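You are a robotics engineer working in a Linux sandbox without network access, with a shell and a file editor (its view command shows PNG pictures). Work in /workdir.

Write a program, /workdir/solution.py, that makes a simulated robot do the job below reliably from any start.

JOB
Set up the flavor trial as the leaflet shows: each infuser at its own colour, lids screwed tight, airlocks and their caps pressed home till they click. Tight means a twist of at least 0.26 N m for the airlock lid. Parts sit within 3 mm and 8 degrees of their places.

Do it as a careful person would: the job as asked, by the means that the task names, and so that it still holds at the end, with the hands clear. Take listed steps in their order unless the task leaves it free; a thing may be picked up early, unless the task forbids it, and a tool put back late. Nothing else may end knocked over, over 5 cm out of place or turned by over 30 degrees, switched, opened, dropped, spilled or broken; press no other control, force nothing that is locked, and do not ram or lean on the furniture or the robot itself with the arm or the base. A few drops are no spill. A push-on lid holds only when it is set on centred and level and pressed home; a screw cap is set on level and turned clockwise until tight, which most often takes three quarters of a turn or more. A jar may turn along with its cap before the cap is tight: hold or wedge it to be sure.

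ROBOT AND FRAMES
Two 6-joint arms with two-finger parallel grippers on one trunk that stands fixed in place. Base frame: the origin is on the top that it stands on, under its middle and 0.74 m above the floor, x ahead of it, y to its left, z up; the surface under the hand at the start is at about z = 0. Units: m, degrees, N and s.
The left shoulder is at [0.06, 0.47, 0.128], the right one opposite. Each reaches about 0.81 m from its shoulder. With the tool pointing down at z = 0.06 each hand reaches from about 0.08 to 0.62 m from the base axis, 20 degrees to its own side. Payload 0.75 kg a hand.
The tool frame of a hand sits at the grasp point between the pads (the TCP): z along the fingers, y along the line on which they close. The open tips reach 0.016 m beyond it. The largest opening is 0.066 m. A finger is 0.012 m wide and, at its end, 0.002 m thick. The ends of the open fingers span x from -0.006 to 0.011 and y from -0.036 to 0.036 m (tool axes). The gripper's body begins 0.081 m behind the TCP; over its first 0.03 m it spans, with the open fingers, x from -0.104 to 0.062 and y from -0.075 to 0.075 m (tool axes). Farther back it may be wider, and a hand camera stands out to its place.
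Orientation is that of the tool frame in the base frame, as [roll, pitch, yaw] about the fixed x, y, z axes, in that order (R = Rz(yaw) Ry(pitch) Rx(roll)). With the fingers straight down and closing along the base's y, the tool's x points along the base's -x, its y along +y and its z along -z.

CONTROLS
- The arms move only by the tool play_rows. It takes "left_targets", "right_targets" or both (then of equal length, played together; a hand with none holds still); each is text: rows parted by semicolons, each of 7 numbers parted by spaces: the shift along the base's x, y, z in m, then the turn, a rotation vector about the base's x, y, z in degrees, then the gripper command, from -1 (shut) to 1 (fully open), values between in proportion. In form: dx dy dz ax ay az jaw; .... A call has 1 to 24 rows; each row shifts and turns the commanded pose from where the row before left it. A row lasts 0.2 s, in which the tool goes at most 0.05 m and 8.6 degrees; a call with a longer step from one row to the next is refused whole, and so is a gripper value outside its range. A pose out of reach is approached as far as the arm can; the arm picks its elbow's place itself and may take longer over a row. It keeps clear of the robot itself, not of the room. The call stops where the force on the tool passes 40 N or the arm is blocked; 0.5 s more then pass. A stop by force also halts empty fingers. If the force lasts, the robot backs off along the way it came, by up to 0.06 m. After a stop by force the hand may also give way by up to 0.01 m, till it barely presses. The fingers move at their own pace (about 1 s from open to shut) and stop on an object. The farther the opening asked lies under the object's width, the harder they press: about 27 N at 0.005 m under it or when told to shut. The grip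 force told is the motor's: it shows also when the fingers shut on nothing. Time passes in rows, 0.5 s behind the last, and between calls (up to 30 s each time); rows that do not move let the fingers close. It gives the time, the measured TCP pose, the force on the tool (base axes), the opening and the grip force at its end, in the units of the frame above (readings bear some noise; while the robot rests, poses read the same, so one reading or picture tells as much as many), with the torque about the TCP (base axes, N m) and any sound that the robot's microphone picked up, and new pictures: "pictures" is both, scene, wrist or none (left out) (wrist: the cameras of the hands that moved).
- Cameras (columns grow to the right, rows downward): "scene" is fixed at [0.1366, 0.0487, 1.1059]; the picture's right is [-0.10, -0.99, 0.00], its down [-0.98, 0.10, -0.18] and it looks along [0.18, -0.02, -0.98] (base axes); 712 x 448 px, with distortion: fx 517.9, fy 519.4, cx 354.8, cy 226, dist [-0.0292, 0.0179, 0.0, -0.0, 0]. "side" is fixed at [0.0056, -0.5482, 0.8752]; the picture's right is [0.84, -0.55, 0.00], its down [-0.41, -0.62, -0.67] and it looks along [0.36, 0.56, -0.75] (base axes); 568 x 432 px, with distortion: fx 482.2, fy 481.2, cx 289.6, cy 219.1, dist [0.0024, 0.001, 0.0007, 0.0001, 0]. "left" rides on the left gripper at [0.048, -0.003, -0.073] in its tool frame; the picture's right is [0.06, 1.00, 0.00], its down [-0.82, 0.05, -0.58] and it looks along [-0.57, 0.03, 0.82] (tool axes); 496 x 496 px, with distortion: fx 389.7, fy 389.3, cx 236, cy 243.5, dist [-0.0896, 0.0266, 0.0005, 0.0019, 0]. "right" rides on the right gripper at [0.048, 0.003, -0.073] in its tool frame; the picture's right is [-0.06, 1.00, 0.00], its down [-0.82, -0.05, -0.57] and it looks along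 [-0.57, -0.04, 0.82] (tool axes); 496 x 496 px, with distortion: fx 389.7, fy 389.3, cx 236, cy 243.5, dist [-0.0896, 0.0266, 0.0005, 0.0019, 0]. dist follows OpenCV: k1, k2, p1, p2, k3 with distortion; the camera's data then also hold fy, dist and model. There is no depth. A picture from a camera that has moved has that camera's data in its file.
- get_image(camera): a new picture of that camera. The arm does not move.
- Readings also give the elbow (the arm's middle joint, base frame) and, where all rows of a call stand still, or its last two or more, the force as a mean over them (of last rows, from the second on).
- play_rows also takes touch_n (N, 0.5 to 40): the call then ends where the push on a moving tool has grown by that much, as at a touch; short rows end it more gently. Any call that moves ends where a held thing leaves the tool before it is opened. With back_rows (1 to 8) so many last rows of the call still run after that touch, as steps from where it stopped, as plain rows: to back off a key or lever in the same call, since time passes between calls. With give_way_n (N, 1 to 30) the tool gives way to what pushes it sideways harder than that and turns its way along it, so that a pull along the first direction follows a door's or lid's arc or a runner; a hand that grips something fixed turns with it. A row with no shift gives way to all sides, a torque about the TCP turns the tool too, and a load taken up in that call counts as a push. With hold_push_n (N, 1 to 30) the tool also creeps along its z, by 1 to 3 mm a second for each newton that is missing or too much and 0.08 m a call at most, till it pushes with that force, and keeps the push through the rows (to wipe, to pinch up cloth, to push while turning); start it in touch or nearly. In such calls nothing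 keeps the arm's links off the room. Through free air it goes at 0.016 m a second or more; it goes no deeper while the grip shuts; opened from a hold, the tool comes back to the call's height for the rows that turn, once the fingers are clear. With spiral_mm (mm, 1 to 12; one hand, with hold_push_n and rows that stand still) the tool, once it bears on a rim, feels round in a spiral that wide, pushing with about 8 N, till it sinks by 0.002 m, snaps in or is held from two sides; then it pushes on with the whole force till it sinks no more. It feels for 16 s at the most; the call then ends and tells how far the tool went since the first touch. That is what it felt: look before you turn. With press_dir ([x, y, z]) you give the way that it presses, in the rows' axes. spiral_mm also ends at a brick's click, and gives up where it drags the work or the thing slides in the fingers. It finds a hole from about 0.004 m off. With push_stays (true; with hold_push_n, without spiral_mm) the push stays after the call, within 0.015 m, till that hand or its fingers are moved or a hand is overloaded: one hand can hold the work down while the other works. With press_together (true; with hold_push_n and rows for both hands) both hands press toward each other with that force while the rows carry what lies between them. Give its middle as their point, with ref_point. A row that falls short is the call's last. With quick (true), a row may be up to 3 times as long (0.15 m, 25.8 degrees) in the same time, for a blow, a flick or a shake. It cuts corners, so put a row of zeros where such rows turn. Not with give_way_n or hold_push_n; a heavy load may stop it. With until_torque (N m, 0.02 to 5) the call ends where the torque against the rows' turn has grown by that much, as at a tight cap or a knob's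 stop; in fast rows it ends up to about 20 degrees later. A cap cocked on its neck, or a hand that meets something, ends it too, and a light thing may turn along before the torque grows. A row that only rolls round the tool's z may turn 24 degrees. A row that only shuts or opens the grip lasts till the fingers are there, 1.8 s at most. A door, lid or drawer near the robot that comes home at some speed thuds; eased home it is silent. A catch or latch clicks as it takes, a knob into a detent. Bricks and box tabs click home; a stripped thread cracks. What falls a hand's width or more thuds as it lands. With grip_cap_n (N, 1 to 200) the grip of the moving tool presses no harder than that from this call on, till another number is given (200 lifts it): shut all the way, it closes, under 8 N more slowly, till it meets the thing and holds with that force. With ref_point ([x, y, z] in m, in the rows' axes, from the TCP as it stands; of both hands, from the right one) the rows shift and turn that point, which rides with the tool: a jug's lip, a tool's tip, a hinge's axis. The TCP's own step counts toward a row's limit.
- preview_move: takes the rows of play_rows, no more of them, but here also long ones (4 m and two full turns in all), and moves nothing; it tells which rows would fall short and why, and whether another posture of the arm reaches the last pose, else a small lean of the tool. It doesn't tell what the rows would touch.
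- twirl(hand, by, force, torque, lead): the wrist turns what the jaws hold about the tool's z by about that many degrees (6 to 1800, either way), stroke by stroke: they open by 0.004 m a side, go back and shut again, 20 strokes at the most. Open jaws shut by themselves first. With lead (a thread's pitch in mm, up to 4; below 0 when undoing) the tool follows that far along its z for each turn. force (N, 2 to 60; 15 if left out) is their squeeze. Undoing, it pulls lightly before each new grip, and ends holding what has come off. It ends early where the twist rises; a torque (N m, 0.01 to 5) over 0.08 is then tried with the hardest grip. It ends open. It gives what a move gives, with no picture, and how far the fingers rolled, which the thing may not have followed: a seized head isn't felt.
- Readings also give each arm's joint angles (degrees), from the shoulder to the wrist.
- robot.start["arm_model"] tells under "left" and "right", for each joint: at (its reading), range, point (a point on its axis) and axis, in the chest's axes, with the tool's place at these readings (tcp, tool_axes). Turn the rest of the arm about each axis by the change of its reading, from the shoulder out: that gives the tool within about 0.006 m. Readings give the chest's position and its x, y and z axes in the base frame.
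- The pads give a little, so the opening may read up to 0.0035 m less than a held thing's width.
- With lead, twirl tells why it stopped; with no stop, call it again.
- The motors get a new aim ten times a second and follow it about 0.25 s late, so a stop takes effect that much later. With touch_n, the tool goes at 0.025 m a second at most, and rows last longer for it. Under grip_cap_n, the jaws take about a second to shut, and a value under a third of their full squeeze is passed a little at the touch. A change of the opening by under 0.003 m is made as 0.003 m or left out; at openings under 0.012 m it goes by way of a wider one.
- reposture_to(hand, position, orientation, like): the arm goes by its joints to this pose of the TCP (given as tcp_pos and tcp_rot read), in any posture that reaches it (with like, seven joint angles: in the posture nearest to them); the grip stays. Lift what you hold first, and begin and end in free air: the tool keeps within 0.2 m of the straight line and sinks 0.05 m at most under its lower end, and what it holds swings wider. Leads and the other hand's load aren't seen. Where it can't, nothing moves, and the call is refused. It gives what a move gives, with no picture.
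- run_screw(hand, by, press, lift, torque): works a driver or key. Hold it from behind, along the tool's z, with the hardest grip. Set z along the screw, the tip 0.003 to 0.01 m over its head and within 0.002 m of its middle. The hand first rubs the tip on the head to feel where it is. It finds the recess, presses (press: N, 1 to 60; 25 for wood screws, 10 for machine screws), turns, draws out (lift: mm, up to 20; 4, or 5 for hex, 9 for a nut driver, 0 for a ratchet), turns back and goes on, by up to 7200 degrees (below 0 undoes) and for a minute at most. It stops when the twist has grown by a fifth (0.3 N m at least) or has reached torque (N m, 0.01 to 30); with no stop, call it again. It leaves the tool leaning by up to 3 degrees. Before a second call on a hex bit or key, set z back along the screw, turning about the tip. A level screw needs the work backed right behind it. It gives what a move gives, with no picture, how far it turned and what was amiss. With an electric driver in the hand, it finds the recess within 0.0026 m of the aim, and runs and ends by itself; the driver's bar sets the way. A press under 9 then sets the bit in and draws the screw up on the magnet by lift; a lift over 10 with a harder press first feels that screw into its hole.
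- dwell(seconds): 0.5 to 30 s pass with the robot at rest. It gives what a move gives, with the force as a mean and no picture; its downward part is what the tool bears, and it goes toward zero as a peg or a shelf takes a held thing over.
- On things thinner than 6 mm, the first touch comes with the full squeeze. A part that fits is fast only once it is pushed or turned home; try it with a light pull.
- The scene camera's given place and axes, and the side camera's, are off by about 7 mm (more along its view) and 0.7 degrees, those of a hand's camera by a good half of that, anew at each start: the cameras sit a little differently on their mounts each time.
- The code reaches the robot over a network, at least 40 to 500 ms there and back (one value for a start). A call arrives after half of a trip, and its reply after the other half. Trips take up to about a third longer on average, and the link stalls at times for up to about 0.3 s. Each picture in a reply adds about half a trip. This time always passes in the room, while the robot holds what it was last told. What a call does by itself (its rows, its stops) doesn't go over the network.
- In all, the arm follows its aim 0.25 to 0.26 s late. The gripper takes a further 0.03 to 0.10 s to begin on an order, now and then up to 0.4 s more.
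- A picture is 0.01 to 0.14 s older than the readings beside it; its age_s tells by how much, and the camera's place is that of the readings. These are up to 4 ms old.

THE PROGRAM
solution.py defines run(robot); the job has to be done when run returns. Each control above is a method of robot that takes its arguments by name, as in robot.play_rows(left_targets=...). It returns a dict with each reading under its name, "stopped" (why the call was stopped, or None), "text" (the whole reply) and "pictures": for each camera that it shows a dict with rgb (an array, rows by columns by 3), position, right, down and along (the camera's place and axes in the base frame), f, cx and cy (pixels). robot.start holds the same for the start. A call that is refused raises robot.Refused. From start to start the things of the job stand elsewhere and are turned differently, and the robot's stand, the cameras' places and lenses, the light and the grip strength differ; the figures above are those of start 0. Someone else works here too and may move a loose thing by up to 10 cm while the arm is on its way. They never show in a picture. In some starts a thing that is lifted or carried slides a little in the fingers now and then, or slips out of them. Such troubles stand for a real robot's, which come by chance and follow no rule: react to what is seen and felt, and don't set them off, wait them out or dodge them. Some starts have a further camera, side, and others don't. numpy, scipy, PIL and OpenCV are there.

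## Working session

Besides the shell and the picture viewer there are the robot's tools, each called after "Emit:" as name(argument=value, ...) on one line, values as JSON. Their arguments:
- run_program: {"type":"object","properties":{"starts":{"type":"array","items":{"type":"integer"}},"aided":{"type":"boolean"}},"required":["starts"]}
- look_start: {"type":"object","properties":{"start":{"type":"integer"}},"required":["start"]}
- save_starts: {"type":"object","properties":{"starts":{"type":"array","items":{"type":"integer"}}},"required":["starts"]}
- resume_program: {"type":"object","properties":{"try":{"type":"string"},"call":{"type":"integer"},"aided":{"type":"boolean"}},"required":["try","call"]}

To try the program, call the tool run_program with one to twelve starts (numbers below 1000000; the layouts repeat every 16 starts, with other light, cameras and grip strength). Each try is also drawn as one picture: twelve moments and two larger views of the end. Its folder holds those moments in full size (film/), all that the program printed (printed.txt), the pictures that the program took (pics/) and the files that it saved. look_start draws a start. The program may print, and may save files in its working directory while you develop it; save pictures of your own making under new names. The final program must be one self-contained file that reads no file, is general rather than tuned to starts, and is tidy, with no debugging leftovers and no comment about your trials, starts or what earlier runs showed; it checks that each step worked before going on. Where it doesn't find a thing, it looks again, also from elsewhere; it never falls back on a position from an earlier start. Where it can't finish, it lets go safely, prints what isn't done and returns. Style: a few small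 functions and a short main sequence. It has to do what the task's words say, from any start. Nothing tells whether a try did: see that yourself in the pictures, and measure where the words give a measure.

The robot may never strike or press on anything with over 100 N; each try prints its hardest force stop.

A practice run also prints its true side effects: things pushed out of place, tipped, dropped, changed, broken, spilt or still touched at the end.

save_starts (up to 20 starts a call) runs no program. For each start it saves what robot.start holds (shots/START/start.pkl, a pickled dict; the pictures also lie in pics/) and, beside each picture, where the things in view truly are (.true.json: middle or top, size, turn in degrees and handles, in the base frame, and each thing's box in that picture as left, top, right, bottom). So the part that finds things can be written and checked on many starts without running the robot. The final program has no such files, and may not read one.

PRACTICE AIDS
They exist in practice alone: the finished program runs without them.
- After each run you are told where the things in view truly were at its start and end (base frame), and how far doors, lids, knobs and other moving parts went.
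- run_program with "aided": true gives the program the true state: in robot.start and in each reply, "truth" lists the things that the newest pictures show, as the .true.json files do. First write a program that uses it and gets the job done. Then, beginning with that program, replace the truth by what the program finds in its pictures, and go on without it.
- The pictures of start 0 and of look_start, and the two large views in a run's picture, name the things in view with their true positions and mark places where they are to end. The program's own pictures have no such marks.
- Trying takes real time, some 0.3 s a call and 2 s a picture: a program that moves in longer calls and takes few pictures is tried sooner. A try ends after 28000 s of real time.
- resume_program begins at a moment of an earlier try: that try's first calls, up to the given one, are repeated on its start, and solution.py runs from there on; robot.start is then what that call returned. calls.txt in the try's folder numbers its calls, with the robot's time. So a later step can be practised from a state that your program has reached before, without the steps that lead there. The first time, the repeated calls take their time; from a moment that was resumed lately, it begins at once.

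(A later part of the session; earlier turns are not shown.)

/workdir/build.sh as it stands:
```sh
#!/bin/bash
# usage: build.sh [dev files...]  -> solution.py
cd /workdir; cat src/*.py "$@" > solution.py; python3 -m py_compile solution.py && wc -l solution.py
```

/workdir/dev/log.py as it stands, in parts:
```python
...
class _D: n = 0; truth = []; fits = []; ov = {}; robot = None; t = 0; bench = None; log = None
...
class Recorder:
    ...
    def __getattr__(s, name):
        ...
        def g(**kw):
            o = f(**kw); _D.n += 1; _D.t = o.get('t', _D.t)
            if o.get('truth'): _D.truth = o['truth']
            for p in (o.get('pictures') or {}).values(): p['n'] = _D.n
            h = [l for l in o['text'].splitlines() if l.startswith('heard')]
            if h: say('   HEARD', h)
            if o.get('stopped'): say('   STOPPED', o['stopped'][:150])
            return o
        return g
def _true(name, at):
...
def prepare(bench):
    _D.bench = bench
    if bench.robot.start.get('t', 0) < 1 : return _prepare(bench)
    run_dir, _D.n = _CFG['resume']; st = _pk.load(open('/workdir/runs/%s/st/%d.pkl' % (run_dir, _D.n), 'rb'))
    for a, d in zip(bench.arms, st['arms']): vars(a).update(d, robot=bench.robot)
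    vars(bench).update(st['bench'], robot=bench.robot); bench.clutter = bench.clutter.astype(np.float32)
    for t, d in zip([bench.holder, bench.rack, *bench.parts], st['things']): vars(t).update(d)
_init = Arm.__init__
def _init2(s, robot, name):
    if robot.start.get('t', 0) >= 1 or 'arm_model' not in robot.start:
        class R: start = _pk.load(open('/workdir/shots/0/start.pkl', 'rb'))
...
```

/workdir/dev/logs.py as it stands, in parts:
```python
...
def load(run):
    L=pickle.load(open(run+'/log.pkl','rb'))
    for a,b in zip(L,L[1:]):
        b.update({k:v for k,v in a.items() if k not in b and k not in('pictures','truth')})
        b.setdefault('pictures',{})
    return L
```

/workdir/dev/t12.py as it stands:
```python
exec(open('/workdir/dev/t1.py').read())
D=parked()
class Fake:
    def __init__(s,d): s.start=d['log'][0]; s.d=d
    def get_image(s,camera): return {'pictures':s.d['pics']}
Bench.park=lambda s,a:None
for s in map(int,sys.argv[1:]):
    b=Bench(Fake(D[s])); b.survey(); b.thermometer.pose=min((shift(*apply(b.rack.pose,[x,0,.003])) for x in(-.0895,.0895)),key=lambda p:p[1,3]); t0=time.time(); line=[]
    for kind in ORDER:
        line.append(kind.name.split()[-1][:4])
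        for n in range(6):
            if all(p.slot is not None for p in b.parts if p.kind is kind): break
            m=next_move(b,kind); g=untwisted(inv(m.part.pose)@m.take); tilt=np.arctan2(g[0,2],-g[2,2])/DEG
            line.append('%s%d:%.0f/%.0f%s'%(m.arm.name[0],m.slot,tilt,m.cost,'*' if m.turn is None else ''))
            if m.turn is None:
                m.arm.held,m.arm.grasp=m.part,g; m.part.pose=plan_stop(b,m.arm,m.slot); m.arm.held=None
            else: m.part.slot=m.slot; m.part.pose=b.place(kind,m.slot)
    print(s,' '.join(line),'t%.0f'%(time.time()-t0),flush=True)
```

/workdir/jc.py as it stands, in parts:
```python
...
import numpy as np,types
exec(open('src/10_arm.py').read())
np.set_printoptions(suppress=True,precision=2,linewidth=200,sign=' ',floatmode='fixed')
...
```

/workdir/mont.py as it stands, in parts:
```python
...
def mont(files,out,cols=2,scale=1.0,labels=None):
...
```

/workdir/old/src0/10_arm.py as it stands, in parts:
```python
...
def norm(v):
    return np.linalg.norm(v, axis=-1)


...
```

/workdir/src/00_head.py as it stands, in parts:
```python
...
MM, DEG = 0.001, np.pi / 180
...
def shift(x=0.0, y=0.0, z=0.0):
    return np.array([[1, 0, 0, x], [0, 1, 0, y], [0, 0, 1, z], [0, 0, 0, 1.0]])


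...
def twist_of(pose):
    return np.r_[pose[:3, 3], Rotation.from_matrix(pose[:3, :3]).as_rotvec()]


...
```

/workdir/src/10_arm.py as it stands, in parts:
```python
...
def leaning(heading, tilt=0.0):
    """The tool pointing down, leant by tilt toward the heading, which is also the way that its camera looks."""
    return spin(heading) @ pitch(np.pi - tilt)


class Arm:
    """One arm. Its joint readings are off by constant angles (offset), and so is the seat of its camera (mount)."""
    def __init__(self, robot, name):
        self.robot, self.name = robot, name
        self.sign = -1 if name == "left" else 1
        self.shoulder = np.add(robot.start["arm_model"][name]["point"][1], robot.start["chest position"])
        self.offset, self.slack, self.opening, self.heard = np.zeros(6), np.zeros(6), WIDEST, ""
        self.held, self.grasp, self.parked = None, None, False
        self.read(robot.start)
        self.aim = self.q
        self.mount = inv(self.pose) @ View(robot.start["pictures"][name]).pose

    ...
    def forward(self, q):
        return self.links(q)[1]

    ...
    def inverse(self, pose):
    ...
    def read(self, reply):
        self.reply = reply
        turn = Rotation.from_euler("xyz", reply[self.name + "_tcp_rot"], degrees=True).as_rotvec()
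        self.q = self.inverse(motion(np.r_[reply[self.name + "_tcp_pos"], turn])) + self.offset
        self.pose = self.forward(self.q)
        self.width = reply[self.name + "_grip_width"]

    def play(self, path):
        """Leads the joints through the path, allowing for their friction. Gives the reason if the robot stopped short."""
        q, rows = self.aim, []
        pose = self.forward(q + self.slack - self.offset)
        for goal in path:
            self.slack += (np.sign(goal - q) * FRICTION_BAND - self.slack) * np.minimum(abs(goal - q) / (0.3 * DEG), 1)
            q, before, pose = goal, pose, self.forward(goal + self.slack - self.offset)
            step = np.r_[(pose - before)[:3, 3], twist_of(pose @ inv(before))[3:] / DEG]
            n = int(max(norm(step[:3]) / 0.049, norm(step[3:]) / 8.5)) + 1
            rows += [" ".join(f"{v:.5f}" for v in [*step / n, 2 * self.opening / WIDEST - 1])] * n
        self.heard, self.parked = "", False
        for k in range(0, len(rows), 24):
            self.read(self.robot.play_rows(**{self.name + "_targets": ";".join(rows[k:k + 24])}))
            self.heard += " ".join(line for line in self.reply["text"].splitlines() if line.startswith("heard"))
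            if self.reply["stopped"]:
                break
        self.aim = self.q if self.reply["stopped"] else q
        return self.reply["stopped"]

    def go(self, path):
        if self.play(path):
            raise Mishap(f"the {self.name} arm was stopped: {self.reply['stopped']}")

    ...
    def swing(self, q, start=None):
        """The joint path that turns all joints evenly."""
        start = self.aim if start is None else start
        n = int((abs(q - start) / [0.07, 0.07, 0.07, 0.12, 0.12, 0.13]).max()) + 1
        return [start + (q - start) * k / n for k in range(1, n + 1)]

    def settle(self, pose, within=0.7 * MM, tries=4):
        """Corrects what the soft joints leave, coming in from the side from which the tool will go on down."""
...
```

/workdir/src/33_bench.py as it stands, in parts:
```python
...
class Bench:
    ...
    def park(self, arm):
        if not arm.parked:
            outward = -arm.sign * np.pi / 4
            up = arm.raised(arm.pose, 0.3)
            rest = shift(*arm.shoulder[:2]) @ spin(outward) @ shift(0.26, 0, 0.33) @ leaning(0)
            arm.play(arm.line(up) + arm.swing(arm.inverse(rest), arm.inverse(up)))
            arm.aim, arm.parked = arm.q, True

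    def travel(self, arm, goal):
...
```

```bash
cd /workdir; grep -v "fit refine" runs/028_start16/dev.txt | cut -c1-230 | sed -n 91,150p
```

```text
[252] reach_in -> [ 0.1 -1.2  0.4] F [1.4 0.7 4. ] Mz 0.08 w 66.1 g 0
[253]   fit examine lid 0.59/0.96 moved [ 0.1 -0.7  0.2] tilt 0.1 | err [ 3.8 -2.8  0.2] tilt 0
[254] pick_up -> lid right slot 2 tilt -0 head -50 open 66 cost 1.2 turn 150 at [ 235.8 -250.8   11.2] F [3.4 0.7 6.6] Mz 0.07 w 54.5 g 31 grasp off [2.3 1.1 7.3]
[258]   fit see_held lid 0.59/0.89 moved [ 0.3  0.8 -1. ] tilt 0.3 | err [0.5 1.1 0.4] tilt 0
[258]   fit see_place holder 0.70/0.06 moved [-1.  -0.5  0. ] tilt 0.0 | err [-1.3  0.7  0. ] tilt 0
[258]   fit see_place infuser 0.75/0.74 moved [-1.  -0.6  0.3] tilt 0.5 | err [-0.6  1.4  0.3] tilt 0
[267] lower -> True s(2.9,-2.2,2.9) s(-0.9,1.0,1.7) s(0.0,-0.5,-1.6) s(0.7,0.3,-0.4) 106(0.2,0.4,2.3|5) 103(-0.4,-0.1,1.1|3) 100(-0.2,0.4,2.3|3) 96(-0.2,0.5,2.3|4)
[271]   fit check_seat lid 0.75/1.00 moved [0.7 0.5 2.7] tilt 0.1 | err [-0.1 -0.  -1. ] tilt 0
[271] === advance lid t 427
[271] screw_down lid slot 2
[274]   fit check_seat lid 0.62/1.00 moved [-0.7 -1.1  3.8] tilt 0.7 | err [-0.3 -1.1 -0.2] tilt 0
[280] reach_in -> [-0.5  0.2  0.3] F [2.1 0.6 4.2] Mz 0.11 w 66.1 g 0
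[282] twist -> q6 -120 off [-1.7  0.4] z 113.8 F [ 0.2 -0.5  8.3] Mz 0.12 w 55.4 g 30
[283] twist -> q6 -85 off [-1.3  0.6] z 113.2 F [-2.8 -6.2  5.2] Mz 0.13 w 55.4 g 31
[284] twist -> q6 -50 off [-0.9  0.4] z 112.9 F [-3.  -6.6  5.5] Mz 0.17 w 55.4 g 31
[285] twist -> q6 -15 off [-1.5  0.1] z 112.8 F [-0.5 -3.5  7.7] Mz 0.18 w 55.4 g 30
[286] twist -> q6 20 off [-2.1  0.6] z 112.6 F [ 0.5 -1.9  7. ] Mz 0.19 w 55.4 g 31
[287] twist -> q6 54 off [-2.1  2.1] z 112.3 F [ 4.8  4.3 13.7] Mz 0.14 w 55.4 g 30
[288] twist -> q6 89 off [-0.3  2. ] z 111.3 F [ 8.4 11.4 12.1] Mz 0.15 w 55.4 g 31
[289] twist -> q6 124 off [ 0.9 -1. ] z 109.8 F [ 0.2 -2.4  6.6] Mz 0.12 w 55.4 g 31
[296]   fit check_seat lid 0.64/1.00 moved [-1.8 -1.8  0.3] tilt 1.1 | err [-0.3 -0.7 -0.7] tilt 0
[300] reach_in -> [-1.   0.8 -1.7] F [1.7 0.6 3.2] Mz 0.04 w 66.1 g 0
[302] twist -> q6 -120 off [-1.2  0.6] z 112.2 F [-1.2 -2.6  7.6] Mz 0.16 w 55.4 g 31
[303] twist -> q6 -84 off [-0.8  1.6] z 111.3 F [3.3 3.1 6.7] Mz 0.15 w 55.4 g 31
[304] twist -> q6 -50 off [0.3 1. ] z 111.1 F [-2.6 -6.3  3.7] Mz 0.17 w 55.4 g 31
[305] twist -> q6 -15 off [-0.4 -0.2] z 111.1 F [-3.3 -6.9  5.9] Mz 0.15 w 55.4 g 31
[306] twist -> q6 20 off [-1.4  0.8] z 111.2 F [ 5.2  7.3 10. ] Mz 0.14 w 55.4 g 31
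[307] twist -> q6 55 off [-2.1  3. ] z 111.0 F [ 7.8 10.6 11.9] Mz 0.18 w 55.4 g 31
[308] twist -> q6 89 off [-0.8  3.5] z 110.4 F [7.3 9.5 8.7] Mz 0.15 w 55.4 g 31
[309] twist -> q6 124 off [2.4 0. ] z 108.4 F [ 7.8  8.2 10.5] Mz 0.27 w 55.4 g 31
[310] twist -> q6 139 off [ 1.4 -1.6] z 107.5 F [ 5.3  5.3 19.3] Mz 0.35 w 55.7 g 31
[311] twist -> q6 154 off [ 1.8 -2.4] z 107.4 F [ 5.4  7.9 19.4] Mz 0.35 w 55.4 g 30
[318]   fit check_seat lid 0.65/1.00 moved [-1.3 -1.4 -2. ] tilt 0.9 | err [ 0.2 -0.4 -0. ] tilt 0
[322] reach_in -> [-1.3  0.   1.3] F [1.7 1.2 4. ] Mz 0.02 w 66.1 g 0
[324] twist -> q6 -120 off [-1.8 -0.2] z 105.8 F [ 1.3 -0.3  9.5] Mz 0.21 w 55.4 g 31
[325] twist -> q6 -85 off [-0.8  0.5] z 105.7 F [-2.9 -7.2  7.5] Mz 0.33 w 55.4 g 31
[326] twist -> q6 -70 off [-0.5  0.6] z 103.8 F [-1.9 -2.1 15.2] Mz 0.43 w 55.4 g 31
[327] twist -> q6 -55 off [-0.2  0.8] z 103.4 F [ 1.8  3.9 17. ] Mz 0.48 w 55.4 g 31
[330] === advance lid t 527
[330] pick_up lid right slot 1 tilt 24 head 80 open 66 cost 3.2 turn 60 at [ 336. -194.   11.]
[333]   fit examine lid 0.64/1.00 moved [ 3.4 -0.6  1.1] tilt 0.1 | err [ 2.4 -1.6  1.1] tilt 0
[337] reach_in -> [3.3 1.8 0.9] F [-9.  -8.6  8.8] Mz -0.19 w 65.8 g 0
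[338]   fit examine lid 0.53/0.95 moved [ 0.   0.2 -0.8] tilt 0.1 | err [ 2.4 -1.4  0.3] tilt 0
[339] pick_up -> lid right slot 1 tilt 24 head 80 open 66 cost 1.7 turn 80 at [ 339.4 -194.4   11.3] F [-2.7 -1.7  2.8] Mz -0.06 w 55.1 g 31 grasp off [ 3.2 -1.4  7.7]
[342]   fit see_held lid 0.45/0.81 moved [-1.   3.5  0.2] tilt 0.3 | err [ 0.8 -0.2 -0.3] tilt 0
[342]   fit see_place holder 0.56/0.10 moved [-0.   0.2 -0.3] tilt 0.0 | err [ 0.7  2.4 -0.3] tilt 0
[342]   fit see_place infuser 0.74/0.57 moved [-0.8  0.3  0.3] tilt 0.2 | err [0.9 1.6 0.3] tilt 0
[351] lower -> True s(2.1,0.9,1.8) s(-0.4,-0.3,-3.3) s(0.7,-0.2,-3.3) s(-0.2,-0.4,-2.0) 106(-0.4,-0.4,-1.7|3) 103(-0.3,-0.4,-1.3|4) 100(0.3,0.6,1.1|7) 96(0.6,1.1,2.6|6)
[355]   fit check_seat lid 0.59/1.00 moved [ 0.4 -0.4  3.4] tilt 0.3 | err [ 0.3  1.3 -0.3] tilt 0
[355] === advance lid t 562
[355] screw_down lid slot 1
[361]   fit check_seat lid 0.68/1.00 moved [-1.1  1.   3.4] tilt 0.2 | err [-0.3  2.3 -0.6] tilt 0
[365] reach_in -> [-0.6  1.4 -1.9] F [ 1.4 -1.7  4.3] Mz -0.09 w 64.1 g 0
[367] twist -> q6 -120 off [-0.5  0.4] z 114.9 F [-1.   2.4  4.9] Mz 0.15 w 54.8 g 30
[368] twist -> q6 -85 off [-0.6  0.2] z 114.4 F [-2.4  5.2  5. ] Mz 0.15 w 54.5 g 31
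[369] twist -> q6 -50 off [-0.6  0.5] z 114.5 F [-3.8  6.   6.8] Mz 0.14 w 54.5 g 30
[370] twist -> q6 -15 off [0.2 1.6] z 114.1 F [-3.1  6.   4.2] Mz 0.15 w 54.5 g 31
[371] twist -> q6 20 off [2. 2.] z 114.2 F [0.  0.9 7.1] Mz 0.16 w 54.5 g 31
[372] twist -> q6 54 off [3.4 1.4] z 113.5 F [ 5.  -3.9  8.8] Mz 0.20 w 54.5 g 30
[373] twist -> q6 89 off [ 1.6 -2.1] z 112.6 F [  7.6 -10.4   9.8] Mz 0.20 w 54.5 g 30
```

```bash
cd /workdir; grep -v "fit refine" runs/028_start16/dev.txt | cut -c1-200 | sed -n 151,172p; ls runs/028_start16/ov | grep jpg | tr '\n' ' '; cat mont.py; cat > ov.py <<'E'
import sys,glob,cv2
from mont import mont
# ov.py RUN n1,n2,... [cols] [scale] [raw]: montage of overlays
d=sorted(glob.glob(f'runs/{sys.argv[1]}*'))[0]; ns=sys.argv[2].split(','); ims=[]
for n in ns:
    if len(sys.argv)>5:
        import pickle; im=cv2.imdecode(pickle.load(open(f'{d}/ov/{int(n):04d}.pic','rb'))['rgb'],1)[...,::-1]; ims.append((im[::-1,::-1] if im.shape[0]==im.shape[1] else im).copy())
    else: ims.append(cv2.imread(f'{d}/ov/{int(n):04d}.jpg'))
mont(ims,'v/a.png',cols=int(sys.argv[3]) if len(sys.argv)>3 else 3,scale=float(sys.argv[4]) if len(sys.argv)>4 else 1,labels=ns)
E
```

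```text
[374] twist -> q6 124 off [-1.1 -1.8] z 111.7 F [ 5.9 -8.9 10.5] Mz 0.15 w 54.5 g 30
[381]   fit check_seat lid 0.10/1.00 moved [-1.2 -6.1 -2.2] tilt 3.3 | err [10.6 48.2 -1.2] tilt 45
[381] !!! MISHAP the lid did not stay in its place
[383] === advance lid t 616
[386] pick_up lid left slot 0 tilt 0 head 50 open 66 cost 1.2 turn 50 at [506. 210.  11.]
[389]   fit examine lid 0.15/1.00 moved [-14.7  11.8   0.8] tilt 0.0
[389] !!! MISHAP the lid is not where it was
[391] === advance lid t 635
[394] pick_up lid left slot 0 tilt -12 head 170 open 66 cost 1.9 turn 310 at [224. -72.  11.]
[398]   fit examine lid 0.13/1.00 moved [ 4.2 -6.9 -1.4] tilt 0.0
[398] !!! MISHAP the lid is not where it was
[400] === advance lid t 657
[403] pick_up lid right slot 1 tilt 24 head 30 open 66 cost 3.1 turn 60 at [ 572. -142.   11.]
[407]   fit examine lid 0.66/1.00 moved [2.8 3.9 1.7] tilt 0.0
[413] reach_in -> [ 0.4  0.2 -0.5] F [-11.6  -6.8   1.1] Mz -0.11 w 65.8 g 0
[414]   fit examine lid 0.52/0.95 moved [ 0.1 -0.6  0.3] tilt 0.1
[415] pick_up -> lid right slot 1 tilt 24 head 30 open 66 cost 1.6 turn 30 at [ 575.  -138.6   13. ] F [-11.5  -8.6   1.3] Mz 0.07 w 55.1 g 31 grasp off [ 3.4 -1.   9. ]
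[418]   fit see_held lid 0.47/0.83 moved [0.2 1.2 0.8] tilt 2.3
[418]   fit see_place holder 0.78/0.07 moved [-1.7 -1.5 -0.1] tilt 0.0 | err [-1.  -0.3 -0.1] tilt 0
[418]   fit see_place infuser 0.16/0.70 moved [ 2.6 -1.1  0.9] tilt 1.2 | err [10.4 37.2 -3.1] tilt 45
[418] !!! MISHAP the infuser is not seen in its place
[418] set_down lid
0003.jpg 0006.jpg 0009.jpg 0012.jpg 0015.jpg 0018.jpg 0021.jpg 0024.jpg 0030.jpg 0033.jpg 0036.jpg 0039.jpg 0042.jpg 0045.jpg 0048.jpg 0051.jpg 0055.jpg 0058.jpg 0063.jpg 0067.jpg 0083.jpg 0086.jpg 0091.jpg 0095.jpg 0106.jpg 0121.jpg 0127.jpg 0132.jpg 0136.jpg 0152.jpg 0157.jpg 0161.jpg 0166.jpg 0183.jpg 0186.jpg 0192.jpg 0196.jpg 0212.jpg 0215.jpg 0220.jpg 0224.jpg 0242.jpg 0248.jpg 0253.jpg 0258.jpg 0271.jpg 0274.jpg 0296.jpg 0318.jpg 0333.jpg 0338.jpg 0342.jpg 0355.jpg 0361.jpg 0381.jpg 0389.jpg 0398.jpg 0407.jpg 0414.jpg 0418.jpg 0421.jpg 0432.jpg 0437.jpg 0441.jpg 0452.jpg 0461.jpg 0471.jpg 0480.jpg 0488.jpg 0497.jpg 0506.jpg 0516.jpg import cv2,numpy as np,sys
def mont(files,out,cols=2,scale=1.0,labels=None):
    ims=[cv2.imread(f) if isinstance(f,str) else f for f in files]
    ims=[cv2.resize(i,None,fx=scale,fy=scale,interpolation=cv2.INTER_CUBIC if scale>1 else cv2.INTER_AREA) for i in ims]
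    h=max(i.shape[0] for i in ims);w=max(i.shape[1] for i in ims)
    rows=(len(ims)+cols-1)//cols
    M=np.zeros((rows*h,cols*w,3),np.uint8)
    for k,i in enumerate(ims):
        r,c=divmod(k,cols)
        i=i.copy()
        if labels: cv2.putText(i,str(labels[k]),(4,14),0,0.45,(0,255,255),1)
        M[r*h:r*h+i.shape[0],c*w:c*w+i.shape[1]]=i
    cv2.imwrite(out,M)
```

```bash
cd /workdir; python3 ov.py 028 253,258,342,361,381,95 3 0.9
```

```text
(no output)
```

View /workdir/v/a.png

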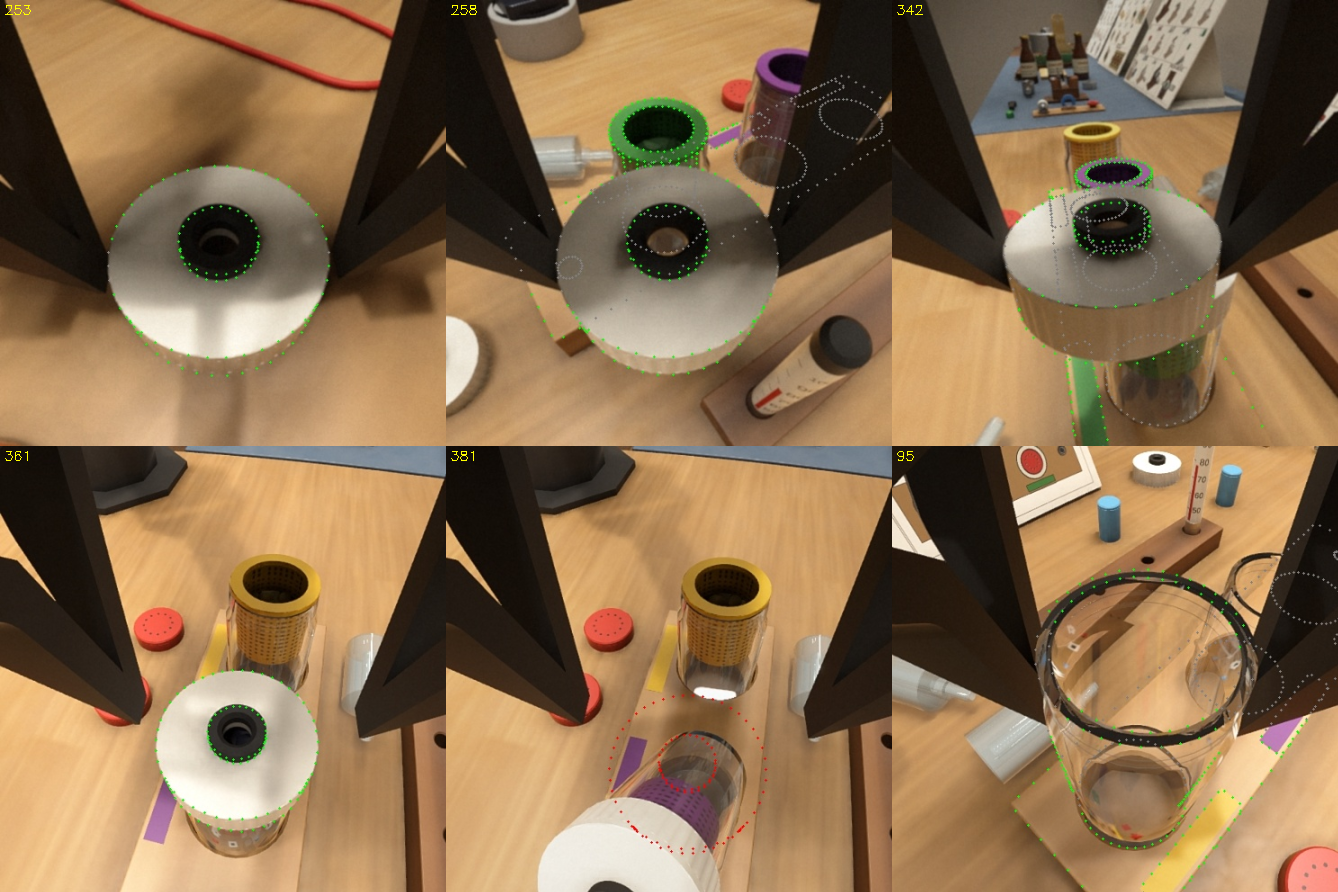

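```bash
cd /workdir; python3 - <<'E'
s=open('src/10_arm.py').read()
s=s.replace('''        q, rows = self.aim, []
        pose = self.forward(q + self.slack - self.offset)
        for goal in path:''','''        q, rows, lead = self.aim, [], self.inverse(self.command) - self.aim - self.slack
        for goal in path:''')
s=s.replace('''            q, before, pose = goal, pose, self.forward(goal + self.slack - self.offset)
            step = np.r_[(pose - before)[:3, 3], twist_of(pose @ inv(before))[3:] / DEG]
''','''            q, before, self.command = goal, self.command, self.forward(goal + self.slack + lead)
            step = np.r_[(self.command - before)[:3, 3], twist_of(self.command @ inv(before))[3:] / DEG]
''')
s=s.replace('{v:.5f}','{v:.6f}')
s=s.replace('''            if self.reply["stopped"]:
                break
        self.aim = self.q if self.reply["stopped"] else q
        return self.reply["stopped"]
''','''            if self.reply["stopped"]:
                self.aim, self.command, self.slack = self.q, self.forward(self.q - self.offset), np.zeros(6)
                return self.reply["stopped"]
        self.aim = q
''')
s=s.replace('''        self.aim = self.q
        self.mount''','''        self.aim, self.command = self.q, self.pose
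        self.mount''')
open('src/10_arm.py','w').write(s)
E
cat > dev/e17.py <<'E'
np.set_printoptions(suppress=True, precision=2, linewidth=220)
def run(robot):
    for name in ('left','right'):
        a=Arm(robot,name); print(name,'start',a.reply[name+'_tcp_rot'],a.reply[name+'_tcp_pos'])
        P=shift(.3,-a.sign*.2,.28)@leaning(a.sign*50*DEG)
        if name=='right':
            P0=shift(.3,-.45,.3)@leaning(0); a.read(robot.reposture_to(hand=name,position=list(P0[:3,3]),orientation=list(Rotation.from_matrix(P0[:3,:3]).as_euler('xyz',degrees=True)))); a.aim=a.q; a.command=P0
            print(a.reply['text'][:200].replace('\n','|'), (a.inverse(P0)-a.q)/DEG)
        q=a.inverse(P); q[5]=-a.sign*155*DEG; a.play(a.swing(q)); a.settle(a.forward(q)); P=a.pose
        for k in range(6):
            q=a.aim.copy(); q[5]+=a.sign*52*DEG; a.play(a.swing(q)); print((a.inverse(a.command)-a.q)/DEG,(a.pose-P)[:3,3]*1000,a.reply[name+'_moment'][2])
        a.play(a.swing(a.inverse(shift(.25,-a.sign*.5,.33)@leaning(0))))
E
./build.sh dev/e17.py
```

```text
1188 solution.py
```

Emit:
run_program(starts=[16], aided=true)

```text
start 16: the program ran to its end; ended at 64 s after 25 calls; force stops 0; side effects: none; picture: runs/029_start16/film.png
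truly, at the start (base frame, m): jar holder middle [0.33, 0.04, 0.017], turned -90.0 degrees; trial jar middle [0.13, 0.026, 0.048], turned -160.0 degrees; ginger infuser middle [0.456, 0.291, 0.024], turned 6.0 degrees; airlock bell middle [0.479, -0.149, 0.019], turned 88.0 degrees; trial jar middle [0.384, 0.421, 0.048], turned -169.0 degrees; berry infuser middle [0.279, 0.444, 0.024], turned 23.0 degrees; airlock bell middle [0.524, -0.013, 0.019], turned 76.0 degrees; trial jar middle [0.489, 0.406, 0.048], turned -41.0 degrees; mint infuser middle [0.343, 0.323, 0.024], turned -74.0 degrees; airlock bell middle [0.092, -0.085, 0.019], turned 157.0 degrees; stick thermometer middle [0.455, -0.05, 0.067], turned -90.0 degrees; airlock lid middle [0.232, -0.248, 0.011], turned 132.0 degrees; airlock body middle [0.407, 0.162, 0.018], turned -157.0 degrees; airlock cap middle [0.235, 0.197, 0.006], turned 169.0 degrees; airlock lid middle [0.337, -0.193, 0.011], turned -29.0 degrees; airlock body middle [0.484, 0.2, 0.018], turned 142.0 degrees
truly, at the end (base frame, m): jar holder middle [0.33, 0.04, 0.017], turned -90.0 degrees; trial jar middle [0.13, 0.026, 0.048], turned -160.0 degrees; ginger infuser middle [0.456, 0.291, 0.024], turned 6.0 degrees; airlock bell middle [0.479, -0.149, 0.019], turned 88.0 degrees; trial jar middle [0.384, 0.421, 0.048], turned -169.0 degrees; berry infuser middle [0.279, 0.444, 0.024], turned 23.0 degrees; airlock bell middle [0.524, -0.013, 0.019], turned 76.0 degrees; trial jar middle [0.489, 0.406, 0.048], turned -41.0 degrees; mint infuser middle [0.343, 0.323, 0.024], turned -74.0 degrees; airlock bell middle [0.092, -0.085, 0.019], turned 157.0 degrees; stick thermometer middle [0.455, -0.05, 0.067], turned -90.0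 degrees; airlock lid middle [0.232, -0.248, 0.011], turned 132.0 degrees; airlock body middle [0.407, 0.162, 0.018], turned -157.0 degrees; airlock cap middle [0.235, 0.197, 0.006], turned 169.0 degrees; airlock lid middle [0.337, -0.193, 0.011], turned -29.0 degrees; airlock body middle [0.484, 0.2, 0.018], turned 142.0 degrees
left start [179.5, -0.8, -179.9] [0.2586, 0.33, 0.3489]
[-0.38 -1.14  0.49  0.7  -0.52 -0.77] [-0.8 -1.1  0.5] 0.12
[-0.38 -0.72 -0.12  0.24  0.12 -0.74] [-2.3 -1.8 -0. ] 0.13
[ 0.03 -0.62 -0.21 -0.41  0.19 -0.52] [-2.2 -1.4  0.2] 0.09
[ 0.25 -0.59 -0.22 -0.92 -0.57 -0.2 ] [-4.3  0.4  0.3] 0.14
[ 0.34 -0.83  0.41 -0.82 -1.63 -0.33] [-4.6  2.1  2.1] 0.08
[ 0.08 -0.9   0.47  0.07 -1.71 -0.73] [-3.5  3.   1.9] 0.11
right start [179.9, -1.1, 179.7] [0.3947, -0.47, 0.202]
t: 33.4|left_tcp_pos: [0.2473, 0.5002, 0.3323]|left_tcp_rot: [-179.0, 2.0, -179.8]|left_ft_force: [2.7, 1.9, 3.2]|left_moment: [-0.05, -0.13, -0.12]|left_grip_width: 0.0661|left_gripper_force: 0.1|lef [ 0.4  -0.83 -1.07 -0.03  0.19  0.29]
[ 0.25 -0.98 -0.6   0.08  0.25  0.11] [-0.9  0.  -0.4] 0.11
[ 0.21 -0.99 -0.57  0.1  -0.28  0.07] [-2.2 -1.2 -0.3] 0.12
[ 0.21 -0.89 -0.66  0.05  0.12  0.17] [-1.7 -0.4 -0.1] 0.09
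[ 0.15 -0.88 -0.61  0.01 -0.12  0.1 ] [-2.6 -0.6  0.2] 0.11
[ 0.13 -0.95 -0.53 -0.24 -0.05  0.14] [-2.9  0.5  0.2] 0.11
[ 0.16 -0.91 -0.56 -0.01  0.21  0.21] [-1.7  0.4  0.3] 0.12
```

```bash
cd /workdir; tail -1 runs/028_start16/dev.txt
python3 - <<'E'
s=open('src/10_arm.py').read()
s=s.replace('''    def go(self, path):''','''    def anchor(self):
        """Sends the arm to the pose that it was led to, so that the robot's commanded pose is known exactly."""
        turn = Rotation.from_matrix(self.command[:3, :3]).as_euler("xyz", degrees=True)
        self.read(self.robot.reposture_to(hand=self.name, position=self.command[:3, 3].tolist(), orientation=turn.tolist(),
                                          like=self.reply[self.name + "_joint angles"]))
        self.aim = self.q

    def go(self, path):''')
open('src/10_arm.py','w').write(s)
s=open('src/33_bench.py').read()
s=s.replace('''            arm.aim, arm.parked = arm.q, True
''','''            arm.anchor()
            arm.parked = True
''')
open('src/33_bench.py','w').write(s)
s=open('dev/log.py').read()
s=s.replace('''            return o
        return g''','''            if _D.bench is not None and name != 'get_image':
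                nm = 'left' if 'left_targets' in kw or kw.get('hand') == 'left' else 'right'; P = np.array(o[nm + '_tcp_pos']); fr = _sys._getframe(1); ch = []
                while fr and len(ch) < 4: ch.append(fr.f_code.co_name); fr = fr.f_back; ch = [c for c in ch if c not in ('play', '_play2', 'go', 'g')]
                T = sorted((t for t in _D.truth if norm(np.array(t['centre'][:2]) - P[:2]) < .05), key=lambda t: -t['centre'][2])[:3]
                if not hasattr(_D, 'cl'): _D.cl = open('calls.log', 'w')
                print(_D.n, nm[0], '<'.join(ch[:2]), (P * 1000).round(1), 'F', np.array(o[nm + '_ft_force']), 'w %.1f' % (o[nm + '_grip_width'] * 1000), *['%s%s/%s/%.0f' % (t['name'].split()[-1][:3], [round(v * 1000) for v in t['centre']], t['tilt'], t['yaw']) for t in T], file=_D.cl, flush=True)
            return o
        return g''')
s=s.replace('''    for t, d in zip([bench.holder, bench.rack, *bench.parts], st['things']): vars(t).update(d)
''','''    for t, d in zip([bench.holder, bench.rack, *bench.parts], st['things']): vars(t).update(d)
    for a, d in zip(bench.arms, st['arms']):
        if 'command' not in d: a.command = a.forward(a.q - a.offset); a.parked = False; bench.park(a)
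''')
open('dev/log.py','w').write(s)
E
echo '{"stop_at":"airlock bell","resume":["028_start16",355]}' > dev/cfg.json; ./build.sh dev/log.py; sed -n 354,358p runs/028_start16/calls.txt | cut -c1-100
```

```text
[521] END t 952 real 1065
1308 solution.py
354 561.6 s play_rows
355 561.8 s get_image
356 567.5 s play_rows
357 569.5 s play_rows
358 575.0 s play_rows
```

Emit:
resume_program(try="028_start16", call=355, aided=true)

```text
start 16: the program ran to its end; ended at 2187 s after 1067 calls; force stops 0; side effects: none; picture: runs/030_start16/film.png
truly, at the start (base frame, m): jar holder middle [0.33, 0.04, 0.017], turned -90.0 degrees; trial jar middle [0.13, 0.026, 0.048], turned -160.0 degrees; ginger infuser middle [0.456, 0.291, 0.024], turned 6.0 degrees; airlock bell middle [0.479, -0.149, 0.019], turned 88.0 degrees; trial jar middle [0.384, 0.421, 0.048], turned -169.0 degrees; berry infuser middle [0.279, 0.444, 0.024], turned 23.0 degrees; airlock bell middle [0.524, -0.013, 0.019], turned 76.0 degrees; trial jar middle [0.489, 0.406, 0.048], turned -41.0 degrees; mint infuser middle [0.343, 0.323, 0.024], turned -74.0 degrees; airlock bell middle [0.092, -0.085, 0.019], turned 157.0 degrees; stick thermometer middle [0.455, -0.05, 0.067], turned -90.0 degrees; airlock lid middle [0.232, -0.248, 0.011], turned 132.0 degrees; airlock body middle [0.407, 0.162, 0.018], turned -157.0 degrees; airlock cap middle [0.235, 0.197, 0.006], turned 169.0 degrees; airlock lid middle [0.337, -0.193, 0.011], turned -29.0 degrees; airlock body middle [0.484, 0.2, 0.018], turned 142.0 degrees
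truly, at the end (base frame, m): jar holder middle [0.327, 0.036, 0.017], turned -91.0 degrees; trial jar middle [0.33, -0.036, 0.056], turned 57.0 degrees; ginger infuser middle [0.333, 0.153, 0.082], turned 120.0 degrees; airlock bell middle [0.479, -0.149, 0.019], turned 88.0 degrees; trial jar middle [0.334, 0.153, 0.056], turned -47.0 degrees; berry infuser middle [0.414, 0.068, 0.038], turned -54.0 degrees; airlock bell middle [0.524, -0.013, 0.019], turned 76.0 degrees; trial jar middle [0.391, 0.063, 0.051], turned 28.0 degrees; mint infuser middle [0.33, -0.036, 0.083], turned 150.0 degrees; airlock bell middle [0.092, -0.085, 0.019], turned 157.0 degrees; stick thermometer middle [0.457, -0.05, 0.067], turned -92.0 degrees; airlock lid middle [0.33, -0.036, 0.103], turned 0.0 degrees; airlock body middle [0.407, 0.162, 0.018], turned -157.0 degrees; airlock cap middle [0.235, 0.197, 0.006], turned 169.0 degrees; airlock lid middle [0.431, 0.072, 0.027], turned -162.0 degrees; airlock body middle [0.484, 0.2, 0.018], turned 142.0 degrees
Trying again: the lid does not get tight
Trying again: the lid does not get tight
Trying again: the lid does not get tight
Trying again: the lid does not get tight
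Trying again: the lid does not get tight
Trying again: the lid does not get tight
Trying again: the lid does not get tight
Trying again: the lid does not get tight
Trying again: the lid does not get tight
Trying again: the infuser is not seen in its place
Trying again: the lid does not get tight
Trying again: the lid does not get tight
Not done: lid, airlock cap, airlock cap, airlock cap, airlock body, airlock body, airlock body, airlock bell, airlock bell, airlock bell, thermometer
```

```bash
cd /workdir; grep -v "fit refine" runs/030_start16/dev.txt | cut -c1-130 | head -64
```

```text
[360] === advance lid t 573
[360] screw_down lid slot 1
[364]   fit check_seat lid 0.68/1.00 moved [-1.6  1.4  3.2] tilt 0.5 | err [-0.8  2.7 -0.8] tilt 0
[368] reach_in -> [ 0.9  0.3 -0.6] F [ 2.2 -0.9  3.5] Mz -0.10 w 64.1 g 0
[370] twist -> q6 -121 off [-0.4 -0.9] z 113.8 F [ 1.5 -0.8  9.7] Mz 0.15 w 54.5 g 31
[371] twist -> q6 -86 off [-0.5 -0.8] z 113.5 F [ 1.1 -1.7 10.3] Mz 0.19 w 54.5 g 31
[372] twist -> q6 -51 off [-0.3 -0.8] z 112.9 F [ 2.3 -2.6 10.2] Mz 0.16 w 54.5 g 31
[373] twist -> q6 -16 off [-0.4 -0.9] z 112.4 F [ 2.  -2.9 10.9] Mz 0.19 w 54.5 g 31
[374] twist -> q6 19 off [-0.6 -1.1] z 112.1 F [ 1.5 -0.9  9.8] Mz 0.14 w 54.5 g 31
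[375] twist -> q6 54 off [-0.4 -1.2] z 111.7 F [ 2.5 -2.8 11.1] Mz 0.15 w 54.5 g 31
[376] twist -> q6 89 off [-0.5 -1.2] z 111.2 F [ 2.1 -2.3 11.8] Mz 0.21 w 54.5 g 30
[377] twist -> q6 124 off [-0.4 -1.2] z 110.8 F [1.3 0.  9.6] Mz 0.13 w 54.5 g 30
[384]   fit check_seat lid 0.68/1.00 moved [-1.7  0.1  0.8] tilt 0.5 | err [-0.9  2.4 -0.2] tilt 0
[387] reach_in -> [0.1 1.1 1.1] F [ 1.  -1.3  2.8] Mz -0.08 w 65.5 g 0
[389] twist -> q6 -120 off [-0.3 -0.1] z 108.8 F [ 2. -2. 12.] Mz 0.19 w 55.4 g 30
[390] twist -> q6 -86 off [ 0.1 -0.4] z 108.4 F [ 3.  -3.9 13. ] Mz 0.15 w 55.1 g 31
[391] twist -> q6 -50 off [-0.1 -0.6] z 107.9 F [-0.9  2.   7.7] Mz 0.15 w 55.1 g 30
[392] twist -> q6 -15 off [-0.3 -0.5] z 107.3 F [ 4.4 -7.2 12.7] Mz 0.15 w 55.1 g 30
[393] twist -> q6 20 off [-0.4 -0.4] z 106.9 F [ 0.   0.8 10.4] Mz 0.17 w 55.1 g 30
[394] twist -> q6 55 off [-0.3 -0.4] z 106.5 F [ 2.3 -2.7 13.4] Mz 0.17 w 55.1 g 29
[395] twist -> q6 90 off [-0.2 -0.4] z 106.1 F [ 2.1 -0.9 11.5] Mz 0.12 w 55.1 g 30
[396] twist -> q6 125 off [ 0.2 -0.5] z 105.8 F [ 2.3 -2.4 11.8] Mz 0.23 w 55.1 g 30
[403]   fit check_seat lid 0.70/1.00 moved [-1.3  0.  -1.9] tilt 0.4 | err [-0.5  2.3  0.1] tilt 0
[406] reach_in -> [-0.2  0.1  0.8] F [ 0.8 -1.2  3.3] Mz -0.11 w 66.1 g 0
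[408] twist -> q6 -121 off [0.7 0.6] z 106.9 F [-0.2  0.7 11.2] Mz 0.25 w 55.4 g 31
[409] twist -> q6 -86 off [ 0.4 -0. ] z 106.8 F [ 3.2 -3.5 13. ] Mz 0.22 w 55.4 g 31
[410] twist -> q6 -51 off [ 0.3 -0.3] z 106.6 F [ 3.1 -3.3 11.8] Mz 0.26 w 55.4 g 31
[411] twist -> q6 -16 off [ 0.4 -0.5] z 106.5 F [ 2.6 -1.6 12. ] Mz 0.29 w 55.4 g 31
[412] twist -> q6 -1 off [ 0.3 -0.5] z 104.8 F [ 2.3 -4.6 21. ] Mz 0.34 w 55.4 g 31
[413] twist -> q6 14 off [ 0.8 -0.8] z 104.5 F [-0.1  0.1 19.6] Mz 0.34 w 55.4 g 31
[414] twist -> q6 29 off [ 0.8 -1.1] z 102.9 F [-0.4  2.6 19.1] Mz 0.38 w 55.4 g 31
[421]   fit check_seat lid 0.69/1.00 moved [-0.7  0.3 -2.2] tilt 0.3 | err [-0.9  2.6 -0.2] tilt 0
[425] reach_in -> [ 0.8  0.8 -1.6] F [ 2.3 -1.7  4. ] Mz -0.11 w 66.1 g 0
[427] twist -> q6 -121 off [-1.5 -1.1] z 109.6 F [-2.   1.7  6.8] Mz 0.17 w 55.1 g 31
[428] twist -> q6 -86 off [-1.1 -0.7] z 109.5 F [-0.5  0.5  7.8] Mz 0.22 w 55.1 g 30
[429] twist -> q6 -51 off [-1.3 -0.6] z 109.2 F [-1.1  1.1  7.1] Mz 0.21 w 55.1 g 31
[430] twist -> q6 -16 off [-1.9  0.2] z 109.2 F [ 1.5 -3.3  9.3] Mz 0.27 w 55.1 g 30
[431] twist -> q6 -1 off [-1.6  0.2] z 109.0 F [-2.7  2.4 17.1] Mz 0.38 w 55.1 g 30
[432] twist -> q6 14 off [-0.3  0.4] z 108.8 F [-5.1  9.2 15.7] Mz 0.35 w 55.1 g 30
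[433] twist -> q6 29 off [-0.1  0.1] z 108.6 F [-5.6 10.  15.6] Mz 0.47 w 55.1 g 30
[440]   fit check_seat lid 0.70/1.00 moved [-0.6  0.8 -2.5] tilt 0.3 | err [-0.8  3.1 -0.5] tilt 0
[443] reach_in -> [0.  0.2 0.4] F [ 1.3 -1.   3.3] Mz -0.06 w 66.1 g 0
[445] twist -> q6 -120 off [ 0.1 -0.2] z 106.8 F [ 1.9 -4.8 12. ] Mz 0.30 w 54.5 g 31
[446] twist -> q6 -105 off [-0.  -0.4] z 106.6 F [-3.6  5.6 18. ] Mz 0.32 w 54.5 g 31
[447] twist -> q6 -91 off [ 0.  -1.1] z 106.2 F [-2.4  3.8 18.5] Mz 0.38 w 54.5 g 31
[448] twist -> q6 -75 off [-0.3 -1.5] z 106.2 F [-4.4  8.3 18.8] Mz 0.36 w 54.5 g 30
[451] !!! MISHAP the lid does not get tight
[453] === advance lid t 726
[453] screw_down lid slot 1
[456]   fit check_seat lid 0.70/1.00 moved [-0.7 -0.1 -2.1] tilt 0.3 | err [ 0.1  3.2 -0.1] tilt 0
[461] reach_in -> [-0.5  0.  -1. ] F [ 1.1 -1.9  3.1] Mz -0.10 w 65.5 g 0
[463] twist -> q6 -121 off [0.3 1.5] z 109.2 F [-0.6  0.6  8.7] Mz 0.20 w 54.2 g 30
[464] twist -> q6 -85 off [-0.   0.2] z 108.8 F [ 1.9 -2.9 10.5] Mz 0.19 w 54.2 g 31
[465] twist -> q6 -51 off [-0.2  0.1] z 108.8 F [ 3.7 -4.8 11. ] Mz 0.29 w 54.2 g 31
[466] twist -> q6 -36 off [-0.2 -0.2] z 108.5 F [ 0.7 -3.4 18.7] Mz 0.43 w 54.2 g 31
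[467] twist -> q6 -21 off [-0.5 -0.4] z 108.4 F [-2.3  3.1 17.5] Mz 0.34 w 54.2 g 32
[468] twist -> q6 -5 off [ 0.1 -1.1] z 108.1 F [-3.3  5.5 15.3] Mz 0.37 w 54.2 g 31
[474]   fit check_seat lid 0.71/1.00 moved [-1.5 -0.5 -2.5] tilt 0.4 | err [-0.7  1.8 -0.5] tilt 0
[477] reach_in -> [-0.3  0.5  1.1] F [ 2.1 -2.2  2.8] Mz -0.08 w 66.1 g 0
[479] twist -> q6 -120 off [1.3 1. ] z 106.6 F [ 2.  -1.4 10.9] Mz 0.24 w 54.8 g 31
[480] twist -> q6 -86 off [1.1 0.5] z 106.4 F [ 3.4 -3.5 12.7] Mz 0.22 w 54.8 g 31
[481] twist -> q6 -50 off [0.8 0.3] z 106.1 F [-0.3  0.6 11.1] Mz 0.21 w 54.8 g 30
[482] twist -> q6 -16 off [-0.1 -0.2] z 105.5 F [ 1.8  0.  10.2] Mz 0.30 w 54.8 g 30
[483] twist -> q6 -1 off [-0.1 -0. ] z 104.1 F [ 2.8 -4.5 21.6] Mz 0.36 w 54.5 g 30
```

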